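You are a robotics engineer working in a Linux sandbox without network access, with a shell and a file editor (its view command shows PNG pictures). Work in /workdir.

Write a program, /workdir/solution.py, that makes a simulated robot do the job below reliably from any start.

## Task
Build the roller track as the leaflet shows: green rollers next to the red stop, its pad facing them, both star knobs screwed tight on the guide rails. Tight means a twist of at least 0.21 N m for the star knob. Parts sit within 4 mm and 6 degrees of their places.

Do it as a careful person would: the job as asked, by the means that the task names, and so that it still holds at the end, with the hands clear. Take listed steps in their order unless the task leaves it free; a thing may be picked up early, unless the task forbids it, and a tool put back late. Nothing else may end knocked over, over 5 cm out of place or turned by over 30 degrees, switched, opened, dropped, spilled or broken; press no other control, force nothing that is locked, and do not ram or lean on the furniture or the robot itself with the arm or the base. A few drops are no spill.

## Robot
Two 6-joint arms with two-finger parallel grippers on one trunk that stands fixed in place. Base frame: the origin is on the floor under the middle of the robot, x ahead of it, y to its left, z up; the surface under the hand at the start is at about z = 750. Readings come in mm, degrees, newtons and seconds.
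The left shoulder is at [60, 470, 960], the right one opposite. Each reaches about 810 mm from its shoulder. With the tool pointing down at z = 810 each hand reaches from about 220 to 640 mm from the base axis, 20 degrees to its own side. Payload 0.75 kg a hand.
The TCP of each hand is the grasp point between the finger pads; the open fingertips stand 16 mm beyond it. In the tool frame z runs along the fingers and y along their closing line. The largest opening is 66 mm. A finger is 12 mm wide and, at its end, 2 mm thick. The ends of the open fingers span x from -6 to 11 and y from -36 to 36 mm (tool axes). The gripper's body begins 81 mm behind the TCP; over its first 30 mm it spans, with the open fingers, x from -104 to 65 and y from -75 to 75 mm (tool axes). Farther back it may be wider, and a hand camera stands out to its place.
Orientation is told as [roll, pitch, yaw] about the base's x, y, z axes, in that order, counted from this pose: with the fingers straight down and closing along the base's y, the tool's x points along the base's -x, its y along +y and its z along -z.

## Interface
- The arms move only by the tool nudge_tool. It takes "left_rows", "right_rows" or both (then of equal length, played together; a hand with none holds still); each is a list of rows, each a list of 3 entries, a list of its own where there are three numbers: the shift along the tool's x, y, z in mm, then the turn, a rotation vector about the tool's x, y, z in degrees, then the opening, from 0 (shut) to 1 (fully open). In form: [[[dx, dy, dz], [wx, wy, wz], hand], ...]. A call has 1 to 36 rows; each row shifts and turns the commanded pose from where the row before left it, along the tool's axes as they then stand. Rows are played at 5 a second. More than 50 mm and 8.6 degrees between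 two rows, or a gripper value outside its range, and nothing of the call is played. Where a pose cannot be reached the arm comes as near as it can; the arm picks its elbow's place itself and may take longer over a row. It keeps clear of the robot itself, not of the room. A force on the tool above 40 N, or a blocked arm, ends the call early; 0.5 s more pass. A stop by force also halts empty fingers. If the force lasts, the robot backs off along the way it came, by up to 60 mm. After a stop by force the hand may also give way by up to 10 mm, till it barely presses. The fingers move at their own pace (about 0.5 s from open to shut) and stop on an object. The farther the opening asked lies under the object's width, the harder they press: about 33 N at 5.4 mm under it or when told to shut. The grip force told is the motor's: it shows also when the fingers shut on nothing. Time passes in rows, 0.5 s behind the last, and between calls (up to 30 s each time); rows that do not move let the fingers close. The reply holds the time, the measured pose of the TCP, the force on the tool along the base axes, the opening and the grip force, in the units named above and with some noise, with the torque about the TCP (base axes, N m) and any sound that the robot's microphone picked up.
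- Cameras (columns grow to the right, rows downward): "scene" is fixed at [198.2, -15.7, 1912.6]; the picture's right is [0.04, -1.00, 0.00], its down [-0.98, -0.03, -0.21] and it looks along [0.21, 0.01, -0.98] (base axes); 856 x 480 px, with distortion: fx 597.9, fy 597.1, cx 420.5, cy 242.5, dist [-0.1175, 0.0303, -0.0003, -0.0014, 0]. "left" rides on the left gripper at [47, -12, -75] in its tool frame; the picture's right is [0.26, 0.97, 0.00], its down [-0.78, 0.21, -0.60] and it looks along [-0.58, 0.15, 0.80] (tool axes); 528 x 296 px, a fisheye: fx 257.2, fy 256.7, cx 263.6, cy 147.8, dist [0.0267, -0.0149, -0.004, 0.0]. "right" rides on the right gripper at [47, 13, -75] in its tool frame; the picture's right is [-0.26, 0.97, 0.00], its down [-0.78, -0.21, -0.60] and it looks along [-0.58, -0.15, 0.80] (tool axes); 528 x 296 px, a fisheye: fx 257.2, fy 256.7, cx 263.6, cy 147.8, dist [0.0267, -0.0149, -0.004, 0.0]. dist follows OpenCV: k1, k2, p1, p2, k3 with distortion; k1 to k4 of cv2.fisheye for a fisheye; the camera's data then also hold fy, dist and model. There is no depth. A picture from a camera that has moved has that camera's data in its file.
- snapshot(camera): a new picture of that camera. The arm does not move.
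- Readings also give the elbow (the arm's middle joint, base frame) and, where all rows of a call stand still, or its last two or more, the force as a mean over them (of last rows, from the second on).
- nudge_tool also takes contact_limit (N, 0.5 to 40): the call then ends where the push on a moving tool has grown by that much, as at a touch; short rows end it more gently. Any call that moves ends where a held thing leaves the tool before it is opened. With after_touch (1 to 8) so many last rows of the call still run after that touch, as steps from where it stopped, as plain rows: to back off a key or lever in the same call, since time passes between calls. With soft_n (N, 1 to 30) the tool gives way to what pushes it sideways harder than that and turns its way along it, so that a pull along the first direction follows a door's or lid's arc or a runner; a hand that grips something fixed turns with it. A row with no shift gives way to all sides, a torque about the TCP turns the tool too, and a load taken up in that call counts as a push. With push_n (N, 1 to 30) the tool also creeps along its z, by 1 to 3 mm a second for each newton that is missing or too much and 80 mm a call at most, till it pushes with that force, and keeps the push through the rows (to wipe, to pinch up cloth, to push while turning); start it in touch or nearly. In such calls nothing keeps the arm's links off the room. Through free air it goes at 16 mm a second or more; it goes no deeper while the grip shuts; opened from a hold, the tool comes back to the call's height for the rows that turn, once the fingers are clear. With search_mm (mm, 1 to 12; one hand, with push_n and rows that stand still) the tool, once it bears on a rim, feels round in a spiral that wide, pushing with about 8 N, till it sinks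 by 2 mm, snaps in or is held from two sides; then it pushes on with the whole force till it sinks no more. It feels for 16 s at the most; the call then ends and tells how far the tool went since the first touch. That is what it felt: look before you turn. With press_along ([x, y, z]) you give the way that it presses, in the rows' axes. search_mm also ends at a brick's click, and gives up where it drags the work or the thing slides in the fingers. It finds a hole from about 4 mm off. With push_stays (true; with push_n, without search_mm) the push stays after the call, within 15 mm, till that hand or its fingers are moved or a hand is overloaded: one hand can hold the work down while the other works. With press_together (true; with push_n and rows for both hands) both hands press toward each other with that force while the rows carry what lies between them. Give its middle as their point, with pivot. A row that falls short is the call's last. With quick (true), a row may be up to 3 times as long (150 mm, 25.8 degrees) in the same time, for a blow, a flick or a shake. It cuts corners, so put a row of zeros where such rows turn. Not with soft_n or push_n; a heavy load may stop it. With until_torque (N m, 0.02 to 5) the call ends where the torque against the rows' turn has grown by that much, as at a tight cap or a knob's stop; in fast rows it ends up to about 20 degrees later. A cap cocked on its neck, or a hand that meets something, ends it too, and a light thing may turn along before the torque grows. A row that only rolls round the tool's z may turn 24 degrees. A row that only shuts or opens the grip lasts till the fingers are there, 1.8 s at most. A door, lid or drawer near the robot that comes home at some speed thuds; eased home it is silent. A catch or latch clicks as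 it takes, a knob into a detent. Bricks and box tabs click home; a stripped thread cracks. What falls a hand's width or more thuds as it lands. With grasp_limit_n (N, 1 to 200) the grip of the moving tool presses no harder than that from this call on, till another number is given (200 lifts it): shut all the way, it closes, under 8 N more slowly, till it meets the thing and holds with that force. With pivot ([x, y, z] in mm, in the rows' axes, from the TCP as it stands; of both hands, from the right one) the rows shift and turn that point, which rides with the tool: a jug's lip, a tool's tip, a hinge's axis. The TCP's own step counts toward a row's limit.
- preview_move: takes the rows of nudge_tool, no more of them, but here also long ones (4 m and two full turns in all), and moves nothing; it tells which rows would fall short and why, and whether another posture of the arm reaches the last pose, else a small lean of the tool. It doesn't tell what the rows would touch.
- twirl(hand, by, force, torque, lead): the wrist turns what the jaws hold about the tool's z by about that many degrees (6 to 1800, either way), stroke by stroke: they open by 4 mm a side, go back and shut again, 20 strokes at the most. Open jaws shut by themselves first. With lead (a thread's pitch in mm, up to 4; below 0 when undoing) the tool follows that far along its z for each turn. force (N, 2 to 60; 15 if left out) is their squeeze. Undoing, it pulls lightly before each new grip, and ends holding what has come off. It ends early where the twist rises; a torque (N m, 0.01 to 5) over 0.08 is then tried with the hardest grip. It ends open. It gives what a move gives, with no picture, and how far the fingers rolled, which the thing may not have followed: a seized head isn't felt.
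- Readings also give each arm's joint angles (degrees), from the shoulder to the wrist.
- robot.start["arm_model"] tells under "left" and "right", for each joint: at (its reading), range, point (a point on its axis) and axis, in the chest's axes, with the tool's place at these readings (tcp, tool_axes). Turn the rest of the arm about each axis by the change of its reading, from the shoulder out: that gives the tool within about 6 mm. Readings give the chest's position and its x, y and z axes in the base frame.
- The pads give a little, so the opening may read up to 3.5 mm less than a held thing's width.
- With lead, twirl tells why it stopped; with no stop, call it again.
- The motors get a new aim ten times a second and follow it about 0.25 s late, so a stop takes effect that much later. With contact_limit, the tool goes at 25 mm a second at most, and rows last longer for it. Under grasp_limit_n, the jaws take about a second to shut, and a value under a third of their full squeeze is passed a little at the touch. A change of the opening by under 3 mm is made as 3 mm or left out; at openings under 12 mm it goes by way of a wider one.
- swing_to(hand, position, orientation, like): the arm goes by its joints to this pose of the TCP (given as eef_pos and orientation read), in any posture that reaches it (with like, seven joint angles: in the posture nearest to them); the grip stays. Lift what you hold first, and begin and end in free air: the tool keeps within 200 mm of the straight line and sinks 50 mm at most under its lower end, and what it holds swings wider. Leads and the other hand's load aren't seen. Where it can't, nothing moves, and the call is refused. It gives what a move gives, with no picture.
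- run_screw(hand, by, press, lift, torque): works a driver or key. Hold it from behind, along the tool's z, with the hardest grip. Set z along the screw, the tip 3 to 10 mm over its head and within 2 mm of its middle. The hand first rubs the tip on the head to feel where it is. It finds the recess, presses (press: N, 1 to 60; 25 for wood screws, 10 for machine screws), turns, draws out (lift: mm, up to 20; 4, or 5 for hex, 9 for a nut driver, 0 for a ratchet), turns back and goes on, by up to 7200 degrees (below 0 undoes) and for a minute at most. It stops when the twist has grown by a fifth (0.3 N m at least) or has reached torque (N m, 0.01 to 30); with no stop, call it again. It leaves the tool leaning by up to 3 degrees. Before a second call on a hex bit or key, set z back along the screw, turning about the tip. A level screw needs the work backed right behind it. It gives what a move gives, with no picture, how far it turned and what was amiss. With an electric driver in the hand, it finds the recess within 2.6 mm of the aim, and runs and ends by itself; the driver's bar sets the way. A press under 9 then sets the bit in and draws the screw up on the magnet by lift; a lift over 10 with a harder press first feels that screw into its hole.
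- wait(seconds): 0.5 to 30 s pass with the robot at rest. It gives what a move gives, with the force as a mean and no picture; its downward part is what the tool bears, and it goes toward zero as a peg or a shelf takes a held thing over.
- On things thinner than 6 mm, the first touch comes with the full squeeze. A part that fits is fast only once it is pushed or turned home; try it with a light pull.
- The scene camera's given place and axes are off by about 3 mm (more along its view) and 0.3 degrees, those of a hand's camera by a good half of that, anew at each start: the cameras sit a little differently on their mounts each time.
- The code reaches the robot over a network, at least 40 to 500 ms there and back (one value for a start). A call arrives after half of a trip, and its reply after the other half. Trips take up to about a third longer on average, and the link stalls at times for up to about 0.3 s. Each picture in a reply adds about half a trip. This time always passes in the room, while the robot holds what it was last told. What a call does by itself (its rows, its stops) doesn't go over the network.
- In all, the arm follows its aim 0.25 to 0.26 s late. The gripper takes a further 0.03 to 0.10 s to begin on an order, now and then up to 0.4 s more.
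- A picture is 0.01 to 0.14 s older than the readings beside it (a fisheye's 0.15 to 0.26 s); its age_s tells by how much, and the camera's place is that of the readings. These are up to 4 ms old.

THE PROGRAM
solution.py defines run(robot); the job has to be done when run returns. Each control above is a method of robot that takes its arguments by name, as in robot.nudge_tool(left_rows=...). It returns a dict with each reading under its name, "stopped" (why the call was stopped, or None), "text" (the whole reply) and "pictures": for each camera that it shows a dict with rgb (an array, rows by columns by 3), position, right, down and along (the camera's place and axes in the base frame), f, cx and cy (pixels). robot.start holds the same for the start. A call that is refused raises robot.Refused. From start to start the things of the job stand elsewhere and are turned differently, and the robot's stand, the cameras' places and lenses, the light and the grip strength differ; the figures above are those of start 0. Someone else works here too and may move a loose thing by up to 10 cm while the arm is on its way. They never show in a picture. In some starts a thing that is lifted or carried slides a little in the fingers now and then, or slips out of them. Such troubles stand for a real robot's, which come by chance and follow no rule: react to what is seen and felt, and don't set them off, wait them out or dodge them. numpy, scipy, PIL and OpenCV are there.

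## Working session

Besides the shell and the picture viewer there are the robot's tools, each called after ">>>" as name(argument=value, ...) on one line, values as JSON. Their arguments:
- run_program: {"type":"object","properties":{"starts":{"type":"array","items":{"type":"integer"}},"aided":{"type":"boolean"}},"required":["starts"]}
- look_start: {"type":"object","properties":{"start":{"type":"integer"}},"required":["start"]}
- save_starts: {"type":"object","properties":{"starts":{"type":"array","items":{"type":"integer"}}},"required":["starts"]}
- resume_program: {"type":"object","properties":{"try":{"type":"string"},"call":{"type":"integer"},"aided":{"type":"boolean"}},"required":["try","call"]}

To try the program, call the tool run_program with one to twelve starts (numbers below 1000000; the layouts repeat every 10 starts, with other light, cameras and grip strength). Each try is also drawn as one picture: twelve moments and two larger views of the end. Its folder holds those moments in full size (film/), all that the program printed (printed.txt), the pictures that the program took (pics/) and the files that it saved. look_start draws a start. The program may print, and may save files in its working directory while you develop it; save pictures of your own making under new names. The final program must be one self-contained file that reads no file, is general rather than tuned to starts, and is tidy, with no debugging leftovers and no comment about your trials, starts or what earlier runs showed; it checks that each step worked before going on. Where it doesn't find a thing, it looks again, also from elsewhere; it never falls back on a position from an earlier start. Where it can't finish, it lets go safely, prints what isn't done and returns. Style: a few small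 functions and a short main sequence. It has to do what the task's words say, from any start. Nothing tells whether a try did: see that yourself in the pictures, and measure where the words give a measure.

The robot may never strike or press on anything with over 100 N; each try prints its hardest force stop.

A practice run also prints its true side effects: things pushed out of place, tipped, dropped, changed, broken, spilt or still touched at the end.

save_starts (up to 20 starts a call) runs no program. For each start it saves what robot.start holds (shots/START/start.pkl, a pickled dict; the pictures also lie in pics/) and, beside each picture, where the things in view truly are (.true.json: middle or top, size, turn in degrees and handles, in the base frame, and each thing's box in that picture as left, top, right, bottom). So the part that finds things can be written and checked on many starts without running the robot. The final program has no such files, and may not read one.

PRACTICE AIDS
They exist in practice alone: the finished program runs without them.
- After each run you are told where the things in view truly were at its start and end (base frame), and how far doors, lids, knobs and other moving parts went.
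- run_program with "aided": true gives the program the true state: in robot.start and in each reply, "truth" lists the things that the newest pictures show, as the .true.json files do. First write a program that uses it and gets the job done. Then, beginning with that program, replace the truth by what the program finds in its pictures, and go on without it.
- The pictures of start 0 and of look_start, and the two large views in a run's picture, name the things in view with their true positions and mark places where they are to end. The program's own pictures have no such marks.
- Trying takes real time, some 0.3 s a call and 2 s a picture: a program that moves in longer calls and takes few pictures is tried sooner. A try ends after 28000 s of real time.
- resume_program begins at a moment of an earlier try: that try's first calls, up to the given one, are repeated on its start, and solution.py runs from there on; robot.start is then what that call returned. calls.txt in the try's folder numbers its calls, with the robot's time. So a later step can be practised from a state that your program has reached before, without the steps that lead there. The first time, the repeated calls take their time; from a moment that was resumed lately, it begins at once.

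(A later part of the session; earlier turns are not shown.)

View /workdir/v/a.png

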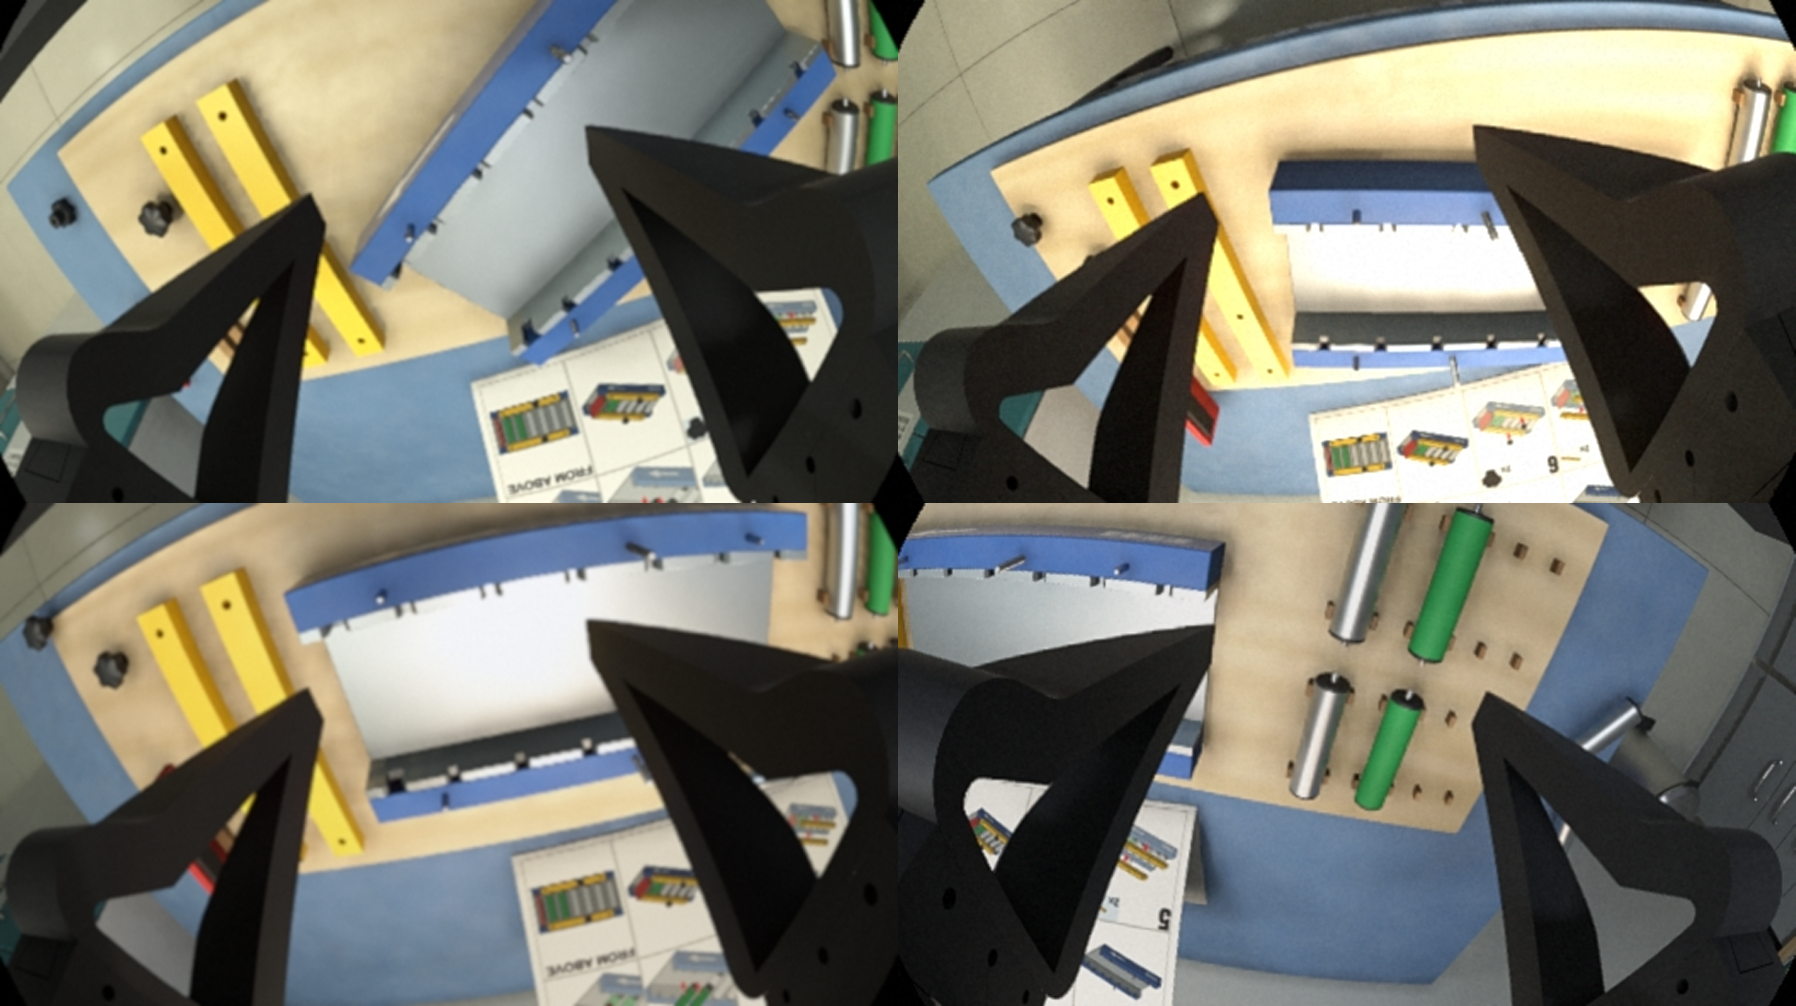

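```bash
mkdir -p /workdir/dev && cd /workdir/dev && cat > base0.py <<'E'
import numpy as np, cv2, pickle, time
from scipy.spatial.transform import Rotation as Rot
DOWN = np.diag([-1.0, 1.0, -1.0])
def rot(v): return Rot.from_rotvec(np.radians(v)).as_matrix()
def rotvec(R): return np.degrees(Rot.from_matrix(R).as_rotvec())
def pose(p=(0,0,0), R=np.eye(3)):
    T = np.eye(4); T[:3,:3] = R; T[:3,3] = p; return T
def inv(T): return pose(-T[:3,:3].T @ T[:3,3], T[:3,:3].T)
def read(r, h):
    return pose(r[h+'_eef_pos'], Rot.from_euler('xyz', r[h+'_orientation'], degrees=True).as_matrix() @ DOWN)
def rows_to(A, B, g, mm=40, deg=8):
    d = B[:3,3]-A[:3,3]; w = rotvec(A[:3,:3].T @ B[:3,:3])
    n = int(max(1, np.ceil(np.linalg.norm(d)/mm), np.ceil(np.linalg.norm(w)/deg)))
    return [[((A[:3,:3] @ rot(w*i/n)).T @ d/n).tolist(), (w/n).tolist(), g] for i in range(n)]
LOG = []
class X:
    def __init__(s, robot):
        s.r = robot; s.last = robot.start; LOG.append(('start', {}, robot.start))
        s.cmd = {h: read(robot.start, h) for h in ('left','right')}; s.g = {'left':1.0,'right':1.0}
    def call(s, name, **k):
        t=time.time(); r = getattr(s.r, name)(**k); LOG.append((name, k, r)); s.dt=time.time()-t
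        if 'left_eef_pos' in r: s.last = r
        return r
    def go(s, h, T, g=None, mm=40, deg=8, still=0, **k):
        if g is not None: s.g[h] = g
        rows = rows_to(s.cmd[h], T, s.g[h], mm, deg) + [[[0,0,0],[0,0,0],s.g[h]]]*still
        for i in range(0, len(rows), 36):
            r = s.call('nudge_tool', **{h+'_rows': rows[i:i+36]}, **k)
        s.cmd[h] = T; s.show(h, r); return r
    def show(s,h,r):
        M = read(r, h); T=s.cmd[h]
        print(len(LOG)-1, h, 't', r['clock'], 'cmd', T[:3,3].round(1), 'err', (M[:3,3]-T[:3,3]).round(1), rotvec(M[:3,:3] @ T[:3,:3].T).round(1), 'F', r[h+'_force'], r[h+'_ft_torque'], 'op', r[h+'_opening'], r[h+'_grip_force'], r['stopped'], list(r['pictures']), round(s.dt,1))
    def snap(s, c):
        r = s.call('snapshot', camera=c); print(len(LOG)-1,'snap',c,r.get('clock'),round(s.dt,1)); return r
    def save(s): pickle.dump(LOG, open('log.pkl','wb'))
def tool(p, yaw=0, pitch=0, roll=0):
    return pose(p, rot([0,0,yaw]) @ rot([0,pitch,0]) @ rot([roll,0,0]) @ DOWN)
E
cat > e1.py <<'E'
def run(robot):
    x = X(robot)
    try:
        r=x.go('left', tool([330,420,1000],0,0)); print(r['text']); print(r.keys())
        r=x.snap('left'); print(r['text']); print(r.keys())
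        for T in [tool([400,-100,960],0,15), tool([440,-130,885],0,0), tool([380,-60,900],0,10), tool([380,-10,900],0,0), tool([400,-200,900],90,0), tool([342,-100,885],90,10), tool([342,-20,885],90,0),
                  tool([400,-130,880],135,0), tool([400,-290,900],0,20), tool([345,-270,820],0,10), tool([325,-430,825],0,0), tool([331,-489,810],-45,0), tool([331,-489,810],60,0), tool([500,-450,860],20,0), tool([500,-440,860],90,10), tool([330,-420,1000],0,0)]:
            x.go('right', T, still=2); x.snap('right')
        x.snap('scene')
        r=x.call('preview_move', right_rows=[[[-400,400,0],[0,0,0],1]]); print(r)
    finally:
        x.save()
E
cat base0.py e1.py > ../solution.py
```

```text
(no output)
```

>>> run_program(starts=[0], aided=true)

```text
start 0: the program ran to its end; ended at 60 s after 36 calls; force stops 0; side effects: none; picture: runs/003_start0/film.png
truly, at the start (base frame, mm): blue track frame middle [425.0, -20.0, 803.0], turned -90.0 degrees; steel roller middle [365.0, 244.0, 777.0], turned -90.0 degrees; steel roller middle [365.0, 374.0, 777.0], turned -90.0 degrees; steel roller middle [525.0, 245.0, 777.0], turned -90.0 degrees; steel roller middle [499.0, 428.0, 777.0], turned 12.0 degrees; green brake roller middle [365.0, 309.0, 777.0], turned -90.0 degrees; green brake roller middle [525.0, 310.0, 777.0], turned -90.0 degrees; red end stop middle [538.0, -445.0, 792.0], turned -60.0 degrees; yellow guide rail middle [445.0, -256.0, 772.0], turned -180.0 degrees; yellow guide rail middle [445.0, -322.0, 772.0], turned -180.0 degrees; star knob middle [325.0, -410.0, 775.0], turned 90.0 degrees; star knob middle [331.0, -489.0, 766.0], turned -6.0 degrees; roller track board middle [445.0, -20.0, 762.0],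 turned -90.0 degrees
truly, at the end (base frame, mm): blue track frame middle [425.0, -20.0, 803.0], turned -90.0 degrees; steel roller middle [365.0, 244.0, 777.0], turned -90.0 degrees; steel roller middle [365.0, 374.0, 777.0], turned -90.0 degrees; steel roller middle [525.0, 245.0, 777.0], turned -90.0 degrees; steel roller middle [499.0, 428.0, 777.0], turned 12.0 degrees; green brake roller middle [365.0, 309.0, 777.0], turned -90.0 degrees; green brake roller middle [525.0, 310.0, 777.0], turned -90.0 degrees; red end stop middle [538.0, -445.0, 792.0], turned -60.0 degrees; yellow guide rail middle [445.0, -256.0, 772.0], turned -180.0 degrees; yellow guide rail middle [445.0, -322.0, 772.0], turned -180.0 degrees; star knob middle [325.0, -410.0, 775.0], turned 90.0 degrees; star knob middle [331.0, -489.0, 766.0], turned -6.0 degrees
03] op 66.0 0.0 None [] 2.3
30 snap right None 1.4
31 right t 53.1 cmd [ 500. -440.  860.] err [-0.1  2.8 -0.5] [ 1.2  0.2 -0.4] F [4.6, 1.0, 2.2] [0.02, 0.36, -0.14] op 66.0 0.1 None [] 2.8
32 snap right None 2.0
33 right t 57.6 cmd [ 330. -420. 1000.] err [ 1.  -1.  -2.5] [0.9 0.3 0.1] F [5.4, 1.7, -1.2] [0.14, -0.34, -0.02] op 66.0 0.2 None [] 4.1
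34 snap right None 1.5
35 snap scene None 1.9
{'stopped': None, 'text': 'right hand would fall short: row 1 (row 1: the arm is stretched; short by 257.0 mm and 0.0 degrees; no clear posture reaches the last pose from here)', 'right hand would fall short': 'row 1 (row 1: the arm is stretched; short by 257.0 mm and 0.0 degrees; no clear posture reaches the last pose from here)', 'truth': [{'name': 'blue track frame', 'centre': [425.0, -20.0, 803.0], 'size': [360.0, 196.0, 82.0], 'yaw': -90.0, 'tilt': 0, 'foot_top_z': [762.0, 844.0]}, {'name': 'steel roller', 'centre': [365.0, 244.0, 777.0], 'size': [30.0, 136.0, 30.0], 'yaw': -90.0, 'tilt': 3, 'foot_top_z': [761.0, 793.0]}, {'name': 'steel roller', 'centre': [365.0, 374.0, 777.0], 'size': [30.0, 136.0, 30.0], 'yaw': -90.0, 'tilt': 3, 'foot_top_z': [761.0, 793.0]}, {'name': 'steel roller', 'centre': [525.0, 245.0, 777.0], 'size': [30.0, 136.0, 30.0], 'yaw': -90.0, 'tilt': 3, 'foot_top_z': [761.0, 793.0]}, {'name': 'steel roller', 'centre': [499.0, 428.0, 777.0], 'size': [30.0, 136.0, 30.0], 'yaw': 12.0, 'tilt': 9, 'foot_top_z': [760.0, 794.0]}, {'name': 'green brake roller', 'centre': [365.0, 309.0, 777.0], 'size': [30.0, 136.0, 30.0], 'yaw': -90.0, 'tilt': 3, 'foot_top_z': [761.0, 793.0]}, {'name': 'green brake roller', 'centre': [525.0, 310.0, 777.0], 'size': [30.0, 136.0, 30.0], 'yaw': -90.0, 'tilt': 3, 'foot_top_z': [761.0, 793.0]}, {'name': 'red end stop', 'centre': [538.0, -445.0, 792.0], 'size': [20.0, 136.0, 60.0], 'yaw': -60.0, 'tilt': 0, 'foot_top_z': [762.0, 822.0]}, {'name': 'yellow guide rail', 'centre': [445.0, -256.0, 772.0], 'size': [280.0, 30.0, 20.0], 'yaw': -180.0, 'tilt': 0, 'foot_top_z': [762.0, 782.0]}, {'name': 'yellow guide rail', 'centre': [445.0, -322.0, 772.0], 'size': [280.0, 30.0, 20.0], 'yaw':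 -180.0, 'tilt': 0, 'foot_top_z': [762.0, 782.0]}, {'name': 'star knob', 'centre': [325.0, -410.0, 775.0], 'size': [33.0, 33.0, 26.0], 'yaw': 90.0, 'tilt': 0, 'foot_top_z': [762.0, 788.0]}, {'name': 'star knob', 'centre': [331.0, -489.0, 766.0], 'size': [33.0, 33.0, 26.0], 'yaw': -6.0, 'tilt': 90, 'foot_top_z': [746.0, 786.0]}], 'pictures': {}}
```

```bash
cd /workdir/runs/003_start0; ls . pics | head -30; cut -c1-200 printed.txt | head -70; head -c 600 calls.txt
```

```text
.:
calls.txt
film
film.png
log.pkl
pics
printed.txt
solution.py

pics:
000_left.json
000_left.png
000_right.json
000_right.png
000_scene.json
000_scene.png
002_left.json
002_left.png
005_right.json
005_right.png
007_right.json
007_right.png
010_right.json
010_right.png
012_right.json
012_right.png
015_right.json
015_right.png
017_right.json
017_right.png
1 left t 2.2 cmd [ 330.  420. 1000.] err [ 3.8 -0.4 -2.3] [-0.4  0.6 -0.1] F [9.4, -2.5, 2.5] [0.16, 0.25, 0.0] op 66.0 0.1 None [] 2.6
clock: 2.2
left_eef_pos: [333.8, 419.6, 997.7]
left_orientation: [-0.4, 0.6, -0.1]
left_force: [9.4, -2.5, 2.5]
left_ft_torque: [0.16, 0.25, 0.0]
left_opening: 66.0
left_grip_force: 0.1
left_joint angles: [10.1, -13.5, 0.0, 116.6, 0.5, 77.4, 9.8]
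left_elbow: [48.1, 472.0, 1266.0]
right_eef_pos: [271.2, -98.9, 1061.8]
right_orientation: [-0.8, 0.4, 0.2]
right_force: [-0.6, -1.3, -1.4]
right_ft_torque: [0.12, -0.21, 0.03]
right_opening: 66.0
right_grip_force: 0.1
right_joint angles: [60.4, 14.1, 0.0, 71.1, 0.0, 95.7, 60.1]
right_elbow: [124.8, -356.0, 1236.2]
left joints allow a turn about the tool's z of: [180.0, -160.0]
chest position: [-0.0, -0.0, 959.9]
chest axes: [[1.0, 0.0, 0.0], [0.0, 1.0, 0.0], [0.0, 0.0, 1.0]]
dict_keys(['stopped', 'text', 'clock', 'left_eef_pos', 'left_orientation', 'left_force', 'left_ft_torque', 'left_opening', 'left_grip_force', 'left_joint angles', 'left_elbow', 'right_eef_pos', 'right
2 snap left None 1.8
taken
dict_keys(['stopped', 'text', 'taken', 'truth', 'pictures'])
3 right t 5.2 cmd [ 400. -100.  960.] err [ 0.3 -1.1  1.5] [ 0.2 -0.2 -0.3] F [-13.2, -12.6, -3.3] [0.16, -0.36, -0.11] op 66.0 0.0 None [] 2.9
4 snap right None 2.2
5 right t 7.9 cmd [ 440. -130.  885.] err [ -1.7   3.6 -10. ] [-0.4  1.3  0. ] F [14.4, 13.0, -1.1] [-0.12, 0.35, -0.04] op 66.0 0.1 None [] 1.9
6 snap right None 1.6
7 right t 10.7 cmd [380. -60. 900.] err [-0.2 -1.2 -0.3] [ 0.3 -0.  -0.1] F [-11.7, -13.0, -1.4] [0.24, -0.35, 0.0] op 66.0 0.0 None [] 2.7
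8 snap right None 2.1
9 right t 13.2 cmd [380. -10. 900.] err [-1.6  0.7 -0.4] [-0.   0.2  0.1] F [-10.8, -15.0, -0.2] [-0.1, 0.22, 0.01] op 66.0 0.1 None [] 1.9
10 snap right None 1.7
11 right t 17.7 cmd [ 400. -200.  900.] err [-0.4  0.  -5.6] [-0.2  1.  -0. ] F [11.3, 8.6, -2.0] [-0.3, 0.26, 0.04] op 66.0 0.0 None [] 3.8
12 snap right None 2.4
13 right t 20.4 cmd [ 342. -100.  885.] err [-0.9 -0.9  1.4] [0.6 0.3 0.2] F [-7.0, -10.9, -0.6] [0.39, -0.12, -0.03] op 66.0 0.1 None [] 1.9
14 snap right None 1.6
15 right t 23.1 cmd [342. -20. 885.] err [-0.8 -2.6  0.6] [-0.4 -0.1  0.3] F [-7.6, -13.4, 0.2] [-0.11, -0.05, 0.01] op 66.0 0.0 None [] 1.7
16 snap right None 2.4
17 right t 26.6 cmd [ 400. -130.  880.] err [-2.5  0.2 -8.6] [-0.7  1.  -0.2] F [11.4, 11.1, -3.0] [-0.25, 0.28, -0.01] op 66.0 0.1 None [] 2.3
18 snap right None 2.3
19 right t 32.1 cmd [ 400. -290.  900.] err [-1.6  2.5 -5.9] [0.3 0.9 0.2] F [10.5, 5.3, -2.2] [-0.09, 0.02, 0.03] op 66.0 0.1 None [] 3.7
20 snap right None 2.2
21 right t 34.8 cmd [ 345. -270.  820.] err [-1.2  1.4 -2.9] [ 0.3  0.7 -0.1] F [9.0, 5.6, -5.0] [-0.1, 0.3, 0.01] op 66.0 0.1 None [] 1.8
22 snap right None 1.5
23 right t 37.9 cmd [ 325. -430.  825.] err [-0.1  3.3 -1.6] [ 0.8  0.7 -0.2] F [8.9, 1.4, -4.2] [0.03, 0.37, -0.1] op 66.0 0.0 None [] 2.2
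24 snap right None 2.0
25 right t 41.1 cmd [ 331. -489.  810.] err [-2.5  4.4 -0.8] [0.9 0.4 0.2] F [-4.7, 0.2, 4.9] [-0.01, 0.37, 0.07] op 66.0 0.1 None [] 2.4
26 snap right None 2.0
27 right t 46.2 cmd [ 331. -489.  810.] err [-1.4  4.4 -1. ] [1.2 0.2 0.1] F [-0.6, -0.1, 0.2] [-0.08, 0.15, 0.08] op 66.0 0.1 None [] 3.7
28 snap right None 2.1
29 right t 49.3 cmd [ 500. -450.  860.] err [-1.8  3.5 -1.9] [1.3 0.4 0.2] F [-12.0, -1.7, -0.6] [0.1, -0.39, -0.03] op 66.0 0.0 None [] 2.3
30 snap right None 1.4
31 right t 53.1 cmd [ 500. -440.  860.] err [-0.1  2.8 -0.5] [ 1.2  0.2 -0.4] F [4.6, 1.0, 2.2] [0.02, 0.36, -0.14] op 66.0 0.1 None [] 2.8
32 snap right None 2.0
33 right t 57.6 cmd [ 330. -420. 1000.] err [ 1.  -1.  -2.5] [0.9 0.3 0.1] F [5.4, 1.7, -1.2] [0.14, -0.34, -0.02] op 66.0 0.2 None [] 4.1
34 snap right None 1.5
35 snap scene None 1.9
{'stopped': None, 'text': 'right hand would fall short: row 1 (row 1: the arm is stretched; short by 257.0 mm and 0.0 degrees; no clear posture reaches the last pose from here)', 'right hand would fal
1 2.2 s nudge_tool
2 2.6 s snapshot
3 5.2 s nudge_tool
4 5.7 s snapshot
5 7.9 s nudge_tool
6 8.4 s snapshot
7 10.7 s nudge_tool
8 11.1 s snapshot
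9 13.2 s nudge_tool
10 13.7 s snapshot
11 17.7 s nudge_tool
12 18.2 s snapshot
13 20.4 s nudge_tool
14 21.0 s snapshot
15 23.1 s nudge_tool
16 23.8 s snapshot
17 26.6 s nudge_tool
18 27.1 s snapshot
19 32.1 s nudge_tool
20 32.6 s snapshot
21 34.8 s nudge_tool
22 35.2 s snapshot
23 37.9 s nudge_tool
24 38.4 s snapshot
25 41.1 s nudge_tool
26 41.6 s snapshot
27 46.2 s nudge_tool
28 46.6 s snapshot
29 49.3 s nudge_tool
30 49.8 s snapshot
31 53.1 s nudge
```

```bash
cd /workdir/dev && cat > util.py <<'E'
import numpy as np, cv2, pickle, glob
def load(n):
    d=glob.glob(f'/workdir/runs/{n:03d}_*')[0]
    L=pickle.load(open(d+'/log.pkl','rb'))
    return L
def pic(L,i,c=None):
    p=L[i][2]['pictures']; return p[c] if c else list(p.values())[0]
def sheet(ims,cols,name='a',s=1.0,labels=None,gamma=1.0):
    o=[]
    for k,im in enumerate(ims):
        im=cv2.resize(np.ascontiguousarray(im),None,fx=s,fy=s,interpolation=cv2.INTER_CUBIC if s>1 else cv2.INTER_AREA)
        if gamma!=1: im=(255*(im/255.)**gamma).astype(np.uint8)
        if labels is not None: cv2.putText(im,str(labels[k]),(4,16),0,0.55,(255,0,255),2)
        o.append(im)
    H=max(i.shape[0] for i in o); W=max(i.shape[1] for i in o)
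    o=[np.pad(i,((0,H-i.shape[0]),(0,W-i.shape[1]),(0,0))) for i in o]
    while len(o)%cols: o.append(o[0]*0)
    cv2.imwrite(f'/workdir/v/{name}.png',np.vstack([np.hstack(o[i:i+cols]) for i in range(0,len(o),cols)])[...,::-1])
E
python - <<'E'
from util import *
L=load(3)
I=[6,8,10,14,16,18]; sheet([pic(L,i)['rgb'] for i in I],2,'a',1.8,I)
I=[22,24,26,28,30,32]; sheet([pic(L,i)['rgb'] for i in I],2,'b',1.8,I)
E
```

```text
(no output)
```

View /workdir/v/a.png

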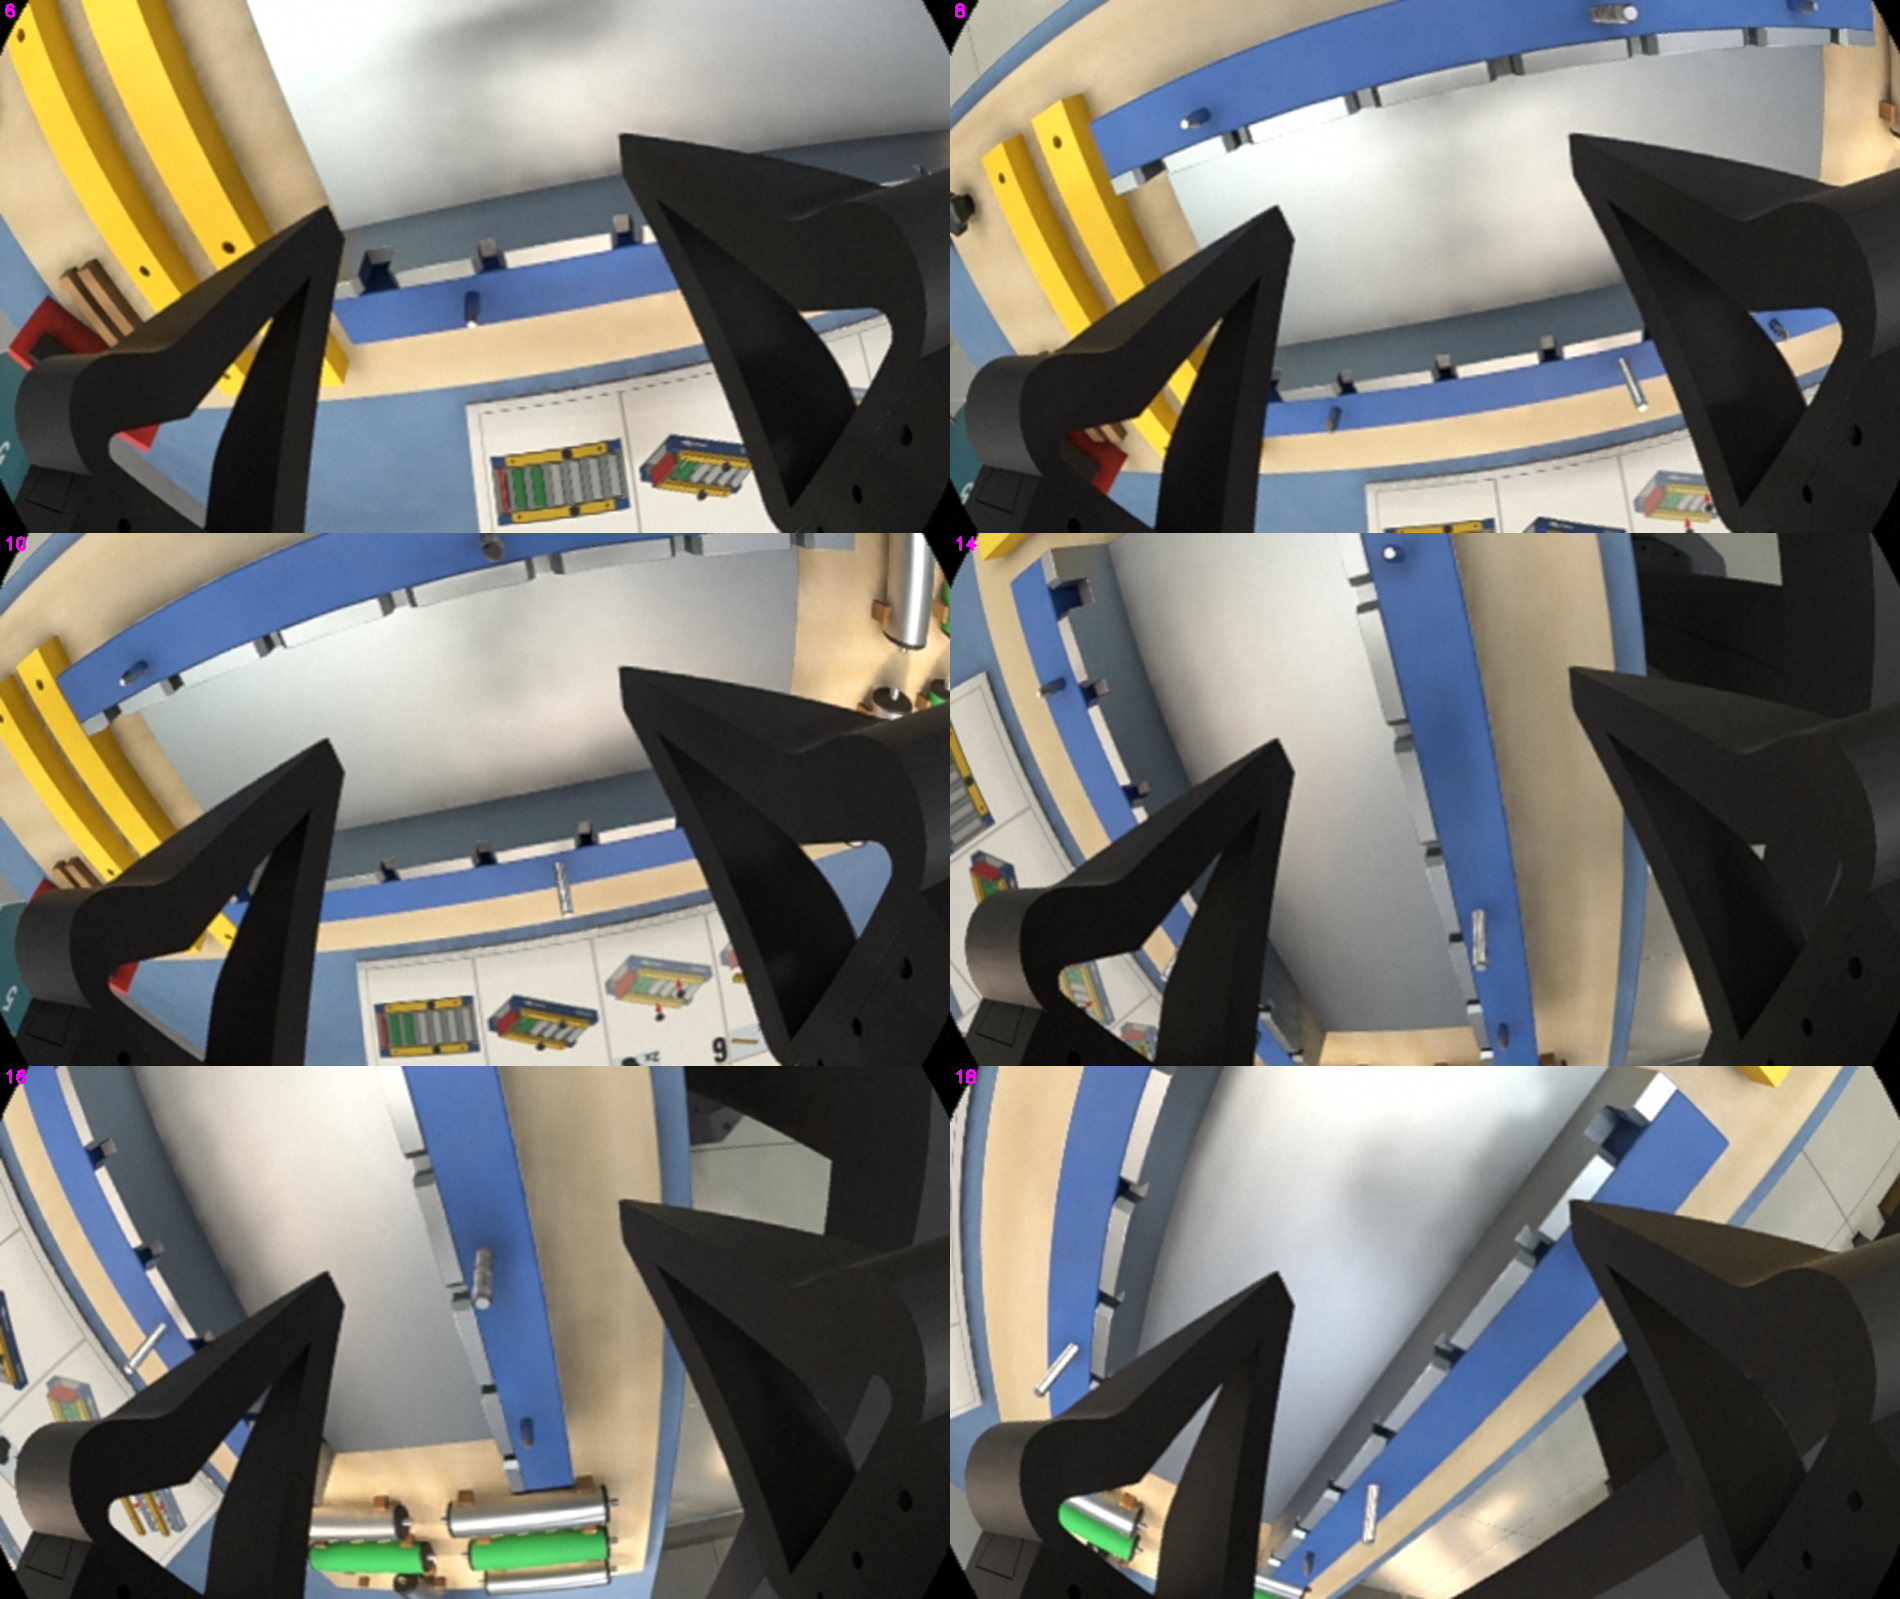

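View /workdir/v/b.png

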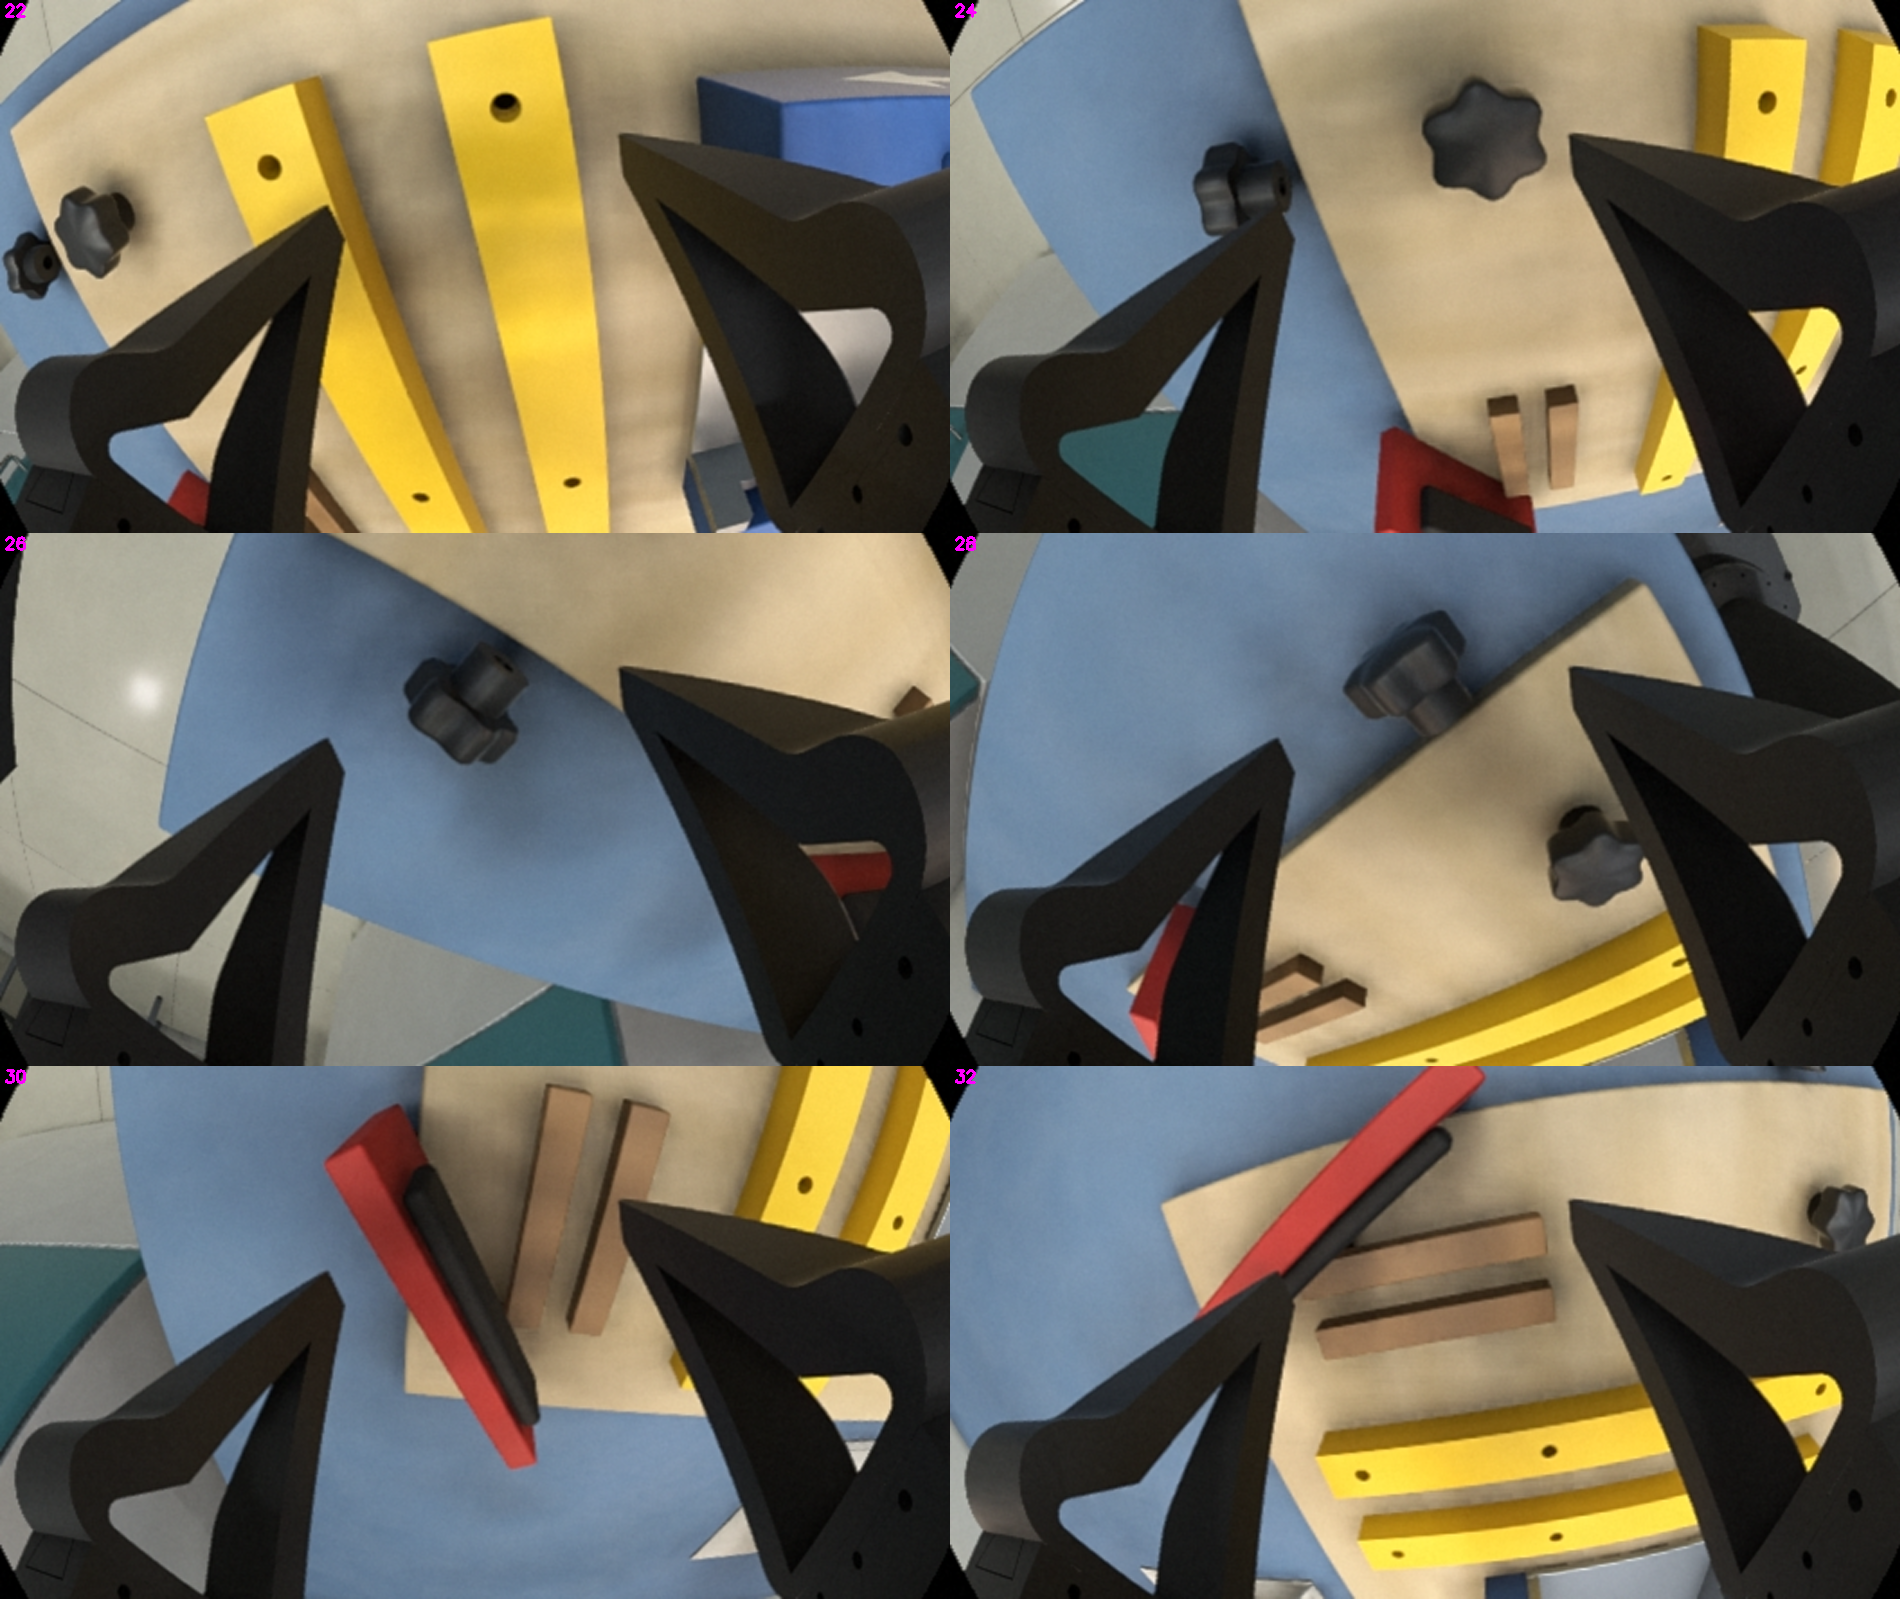

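```bash
cd /workdir/dev && cat > cam0.py <<'E'
from base0 import *
from util import *
from scipy.optimize import least_squares
def campose(p):
    R=np.array([p['right'],p['down'],p['along']]).T; u,_,v=np.linalg.svd(R); return pose(p['position'],u@v)
def tf(T,P): return np.asarray(P,float)@T[:3,:3].T+T[:3,3]
def proj(p,P):
    x,y,z=P[...,0],P[...,1],P[...,2]; k=p['dist']
    if p['model']=='fisheye':
        r=np.hypot(x,y)+1e-9; t=np.arctan2(r,z); t2=t*t
        s=t*(1+t2*(k[0]+t2*(k[1]+t2*(k[2]+t2*k[3]))))/r; a,b=x*s,y*s
    else:
        x,y=x/z,y/z; r2=x*x+y*y; s=1+r2*(k[0]+r2*(k[1]+r2*k[4]))
        a=x*s+2*k[2]*x*y+k[3]*(r2+2*x*x); b=y*s+k[2]*(r2+2*y*y)+2*k[3]*x*y
    return np.stack([a*p['f']+p['cx'],b*p['fy']+p['cy']],-1)
def d6(v): return pose(v[:3],rot(v[3:6]))
E
cat > ba0.py <<'E'
from cam0 import *
L=load(3)
F=pose([425,-20,762],rot([0,0,-90]))
# sheet coords
off={6:(0,0),8:(950,0),10:(0,533),14:(950,533),16:(0,1066),18:(950,1066)}
obs={6:{'pinA+t':(472,323),'pinA+b':(473,297),'c++':(347,344),'ci++':(333,301)},
8:{'pinA-t':(1187,124),'pinA-b':(1203,115),'stud-t':(1629,13),'stud-b':(1596,13),'stud+t':(1642,406),'stud+b':(1623,362),'pinA+t':(1332,427),'pinA+b':(1336,410),'c+-':(1090,122),'ci+-':(1112,180),'pinB+t':(1782,334),'pinB-t':(1812,5),'ci--':(1872,28)},
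10:{'pinA-t':(125,680),'stud-t':(492,545),'stud+t':(567,910),'stud+b':(560,866),'c+-':(57,680),'ci+-':(81,724)},
14:{'pinA-t':(1390,553),'stud-b':(1479,914),'stud-t':(1480,964),'pinB-t':(1504,1045),'pinB-b':(1503,1026),'c++':(1011,581),'ci++':(1041,560),'pinA+t':(1041,690),'pinA+b':(1061,685)},
16:{'stud-b':(484,1254),'stud-t':(483,1301),'pinB-b':(526,1421),'pinB-t':(528,1441),'c--':(573,1486),'ci--':(524,1491),'stud+b':(161,1327),'stud+t':(128,1369)},
18:{'c+-':(1728,1143),'ci+-':(1677,1089),'stud-b':(1372,1489),'stud-t':(1369,1538),'stud+b':(1073,1348),'stud+t':(1040,1391),'pinB-t':(1308,1570)}}
names=['H','vi','vp','uA','uB','uS','hp']; x0=[50,70,84,120,-120,-30,12]
def pt(n,q):
    H,vi,vp,uA,uB,uS,hp=q; s=lambda c:1 if c=='+' else -1
    if n[:2]=='ci': return [180*s(n[2]),vi*s(n[3]),H]
    if n[0]=='c': return [180*s(n[1]),98*s(n[2]),H]
    u={'pinA':uA,'pinB':uB,'stud':uS}[n[:4]]
    return [u,vp*s(n[4]),H if n[5]=='b' else (82 if n[0]=='s' else H+hp)]
def res(x):
    o=[]
    for k,i in enumerate(obs):
        p=pic(L,i); C=campose(p); T=read(L[i-1][2],'right'); d=x[7+6*k:13+6*k]
        C2=T@d6(d)@inv(T)@C
        for n,uv in obs[i].items():
            o+=list(proj(p,tf(inv(C2)@F,pt(n,x[:7])))-((np.array(uv)-off[i]+.5)/1.8-.5))
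        o+=list(d*0.02)
    return np.array(o)
s=least_squares(res,np.r_[x0,np.zeros(36)],loss='soft_l1')
print(dict(zip(names,s.x[:7].round(1))),np.std(s.fun)); print(s.x[7:].reshape(-1,6).round(1))
pickle.dump({i:read(L[i-1][2],'right')@d6(s.x[7+6*k:13+6*k])@inv(read(L[i-1][2],'right'))@campose(pic(L,i)) for k,i in enumerate(obs)},open('cams3.pkl','wb'))
for i in obs: print((inv(read(L[i-1][2],'right'))@campose(pic(L,i)))[:3].round(3).ravel())
E
python ba0.py
```

```text
{'H': np.float64(51.5), 'vi': np.float64(71.0), 'vp': np.float64(80.8), 'uA': np.float64(121.2), 'uB': np.float64(-120.7), 'uS': np.float64(-30.9), 'hp': np.float64(13.3)} 0.5288803373659748
[[ 15.6 -13.  -10.3  -5.6  -3.7  -9.5]
 [  4.6   4.8   0.1   0.5  -3.   -0.6]
 [  2.5   5.6  -4.6  -0.7  -1.6  -0.4]
 [ -4.9   2.1  -5.1   1.9   0.7  -1.1]
 [ -6.5   3.6  -1.4   2.5  -0.1  -1.2]
 [ -4.1  -1.6  -1.7   1.6   1.8  -1.3]]
[-2.5600e-01 -7.7700e-01 -5.7500e-01  4.6320e+01  9.6700e-01 -2.0700e-01
 -1.5200e-01  1.2474e+01 -1.0000e-03 -5.9500e-01  8.0400e-01 -7.5357e+01]
[ -0.256  -0.776  -0.576  46.234   0.967  -0.205  -0.152  12.496   0.
  -0.596   0.803 -75.556]
[-2.5500e-01 -7.7700e-01 -5.7600e-01  4.6342e+01  9.6700e-01 -2.0600e-01
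 -1.5100e-01  1.2580e+01 -2.0000e-03 -5.9500e-01  8.0300e-01 -7.5439e+01]
[-2.5500e-01 -7.7500e-01 -5.7800e-01  4.6878e+01  9.6700e-01 -2.0500e-01
 -1.5100e-01  1.1672e+01 -1.0000e-03 -5.9700e-01  8.0200e-01 -7.5295e+01]
[-2.5600e-01 -7.7500e-01 -5.7800e-01  4.7066e+01  9.6700e-01 -2.0600e-01
 -1.5200e-01  1.1612e+01 -2.0000e-03 -5.9800e-01  8.0200e-01 -7.5294e+01]
[-2.5700e-01 -7.7500e-01 -5.7800e-01  4.7785e+01  9.6600e-01 -2.0500e-01
 -1.5400e-01  1.1951e+01  1.0000e-03 -5.9800e-01  8.0200e-01 -7.5434e+01]
```

```bash
cd /workdir/dev && python - <<'E'
from cam0 import *
np.set_printoptions(suppress=True,linewidth=200)
for h in ['right','left']:
  ims=[]; M0=None;A=[]
  for s in range(20):
    d=pickle.load(open(f'../shots/{s}/start.pkl','rb')); p=d['pictures'][h]
    M=inv(read(d,h))@campose(p)
    if M0 is None: M0=M
    A.append(M)
    if s<8: print(h,s,M[:3,3].round(1),rotvec(M0[:3,:3].T@M[:3,:3]).round(2),p['f'],p['fy'],p['cx'],p['cy'],p['dist'],p['rgb'].shape,d['pictures']['scene']['rgb'].shape)
    ims.append(p['rgb'][60:150,160:370])
  print(np.mean(A,0).round(4))
  if h=='right': sheet(ims[:12],4,'a',2,range(20))
E
```

```text
right 0 [ 46.4  12.2 -75.2] [0. 0. 0.] 257.2 256.7 263.6 147.8 [ 0.0267 -0.0149 -0.004   0.    ] (296, 528, 3) (480, 856, 3)
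right 1 [ 47.7  12.9 -75.3] [-0.06 -0.08  0.09] 257.2 256.7 263.6 147.8 [ 0.0267 -0.0149 -0.004   0.    ] (296, 528, 3) (480, 856, 3)
right 2 [ 48.   12.6 -75.1] [-0.08 -0.07 -0.06] 257.2 256.7 263.6 147.8 [ 0.0267 -0.0149 -0.004   0.    ] (296, 528, 3) (480, 856, 3)
right 3 [ 46.8  13.1 -75.3] [-0.04 -0.13 -0.16] 257.2 256.7 263.6 147.8 [ 0.0267 -0.0149 -0.004   0.    ] (296, 528, 3) (480, 856, 3)
right 4 [ 47.   13.2 -75.3] [-0.14 -0.13  0.05] 257.2 256.7 263.6 147.8 [ 0.0267 -0.0149 -0.004   0.    ] (296, 528, 3) (480, 856, 3)
right 5 [ 46.8  11.6 -75.2] [-0.06 -0.15 -0.03] 257.2 256.7 263.6 147.8 [ 0.0267 -0.0149 -0.004   0.    ] (296, 528, 3) (480, 856, 3)
right 6 [ 48.   12.5 -75.3] [-0.14 -0.02 -0.06] 257.2 256.7 263.6 147.8 [ 0.0267 -0.0149 -0.004   0.    ] (296, 528, 3) (480, 856, 3)
right 7 [ 48.   12.5 -74.9] [-0.12 -0.15  0.02] 257.2 256.7 263.6 147.8 [ 0.0267 -0.0149 -0.004   0.    ] (296, 528, 3) (480, 856, 3)
[[ -0.2561  -0.7759  -0.5765  47.1671]
 [  0.9666  -0.2054  -0.153   12.3875]
 [  0.0003  -0.5964   0.8027 -75.2225]
 [  0.       0.       0.       1.    ]]
left 0 [ 46.8 -12.  -76.2] [0. 0. 0.] 257.2 256.7 263.6 147.8 [ 0.0267 -0.0149 -0.004   0.    ] (296, 528, 3) (480, 856, 3)
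left 1 [ 47.6 -12.4 -76.5] [-0.04 -0.01  0.08] 257.2 256.7 263.6 147.8 [ 0.0267 -0.0149 -0.004   0.    ] (296, 528, 3) (480, 856, 3)
left 2 [ 47.2 -12.7 -76.5] [ 0.05 -0.03 -0.1 ] 257.2 256.7 263.6 147.8 [ 0.0267 -0.0149 -0.004   0.    ] (296, 528, 3) (480, 856, 3)
left 3 [ 47.1 -12.  -76.8] [ 0.04 -0.04 -0.13] 257.2 256.7 263.6 147.8 [ 0.0267 -0.0149 -0.004   0.    ] (296, 528, 3) (480, 856, 3)
left 4 [ 47.2 -12.  -76.5] [-0.04 -0.09  0.04] 257.2 256.7 263.6 147.8 [ 0.0267 -0.0149 -0.004   0.    ] (296, 528, 3) (480, 856, 3)
left 5 [ 46.7 -12.6 -76.5] [ 0.06  0.01 -0.05] 257.2 256.7 263.6 147.8 [ 0.0267 -0.0149 -0.004   0.    ] (296, 528, 3) (480, 856, 3)
left 6 [ 47.2 -12.7 -76.3] [-0.05 -0.03 -0.06] 257.2 256.7 263.6 147.8 [ 0.0267 -0.0149 -0.004   0.    ] (296, 528, 3) (480, 856, 3)
left 7 [ 47.3 -12.6 -76.6] [-0.05 -0.15 -0.03] 257.2 256.7 263.6 147.8 [ 0.0267 -0.0149 -0.004   0.    ] (296, 528, 3) (480, 856, 3)
[[  0.2555  -0.7761  -0.5766  47.1151]
 [  0.9668   0.2051   0.1524 -12.4154]
 [ -0.      -0.5964   0.8027 -76.3999]
 [  0.       0.       0.       1.    ]]
```

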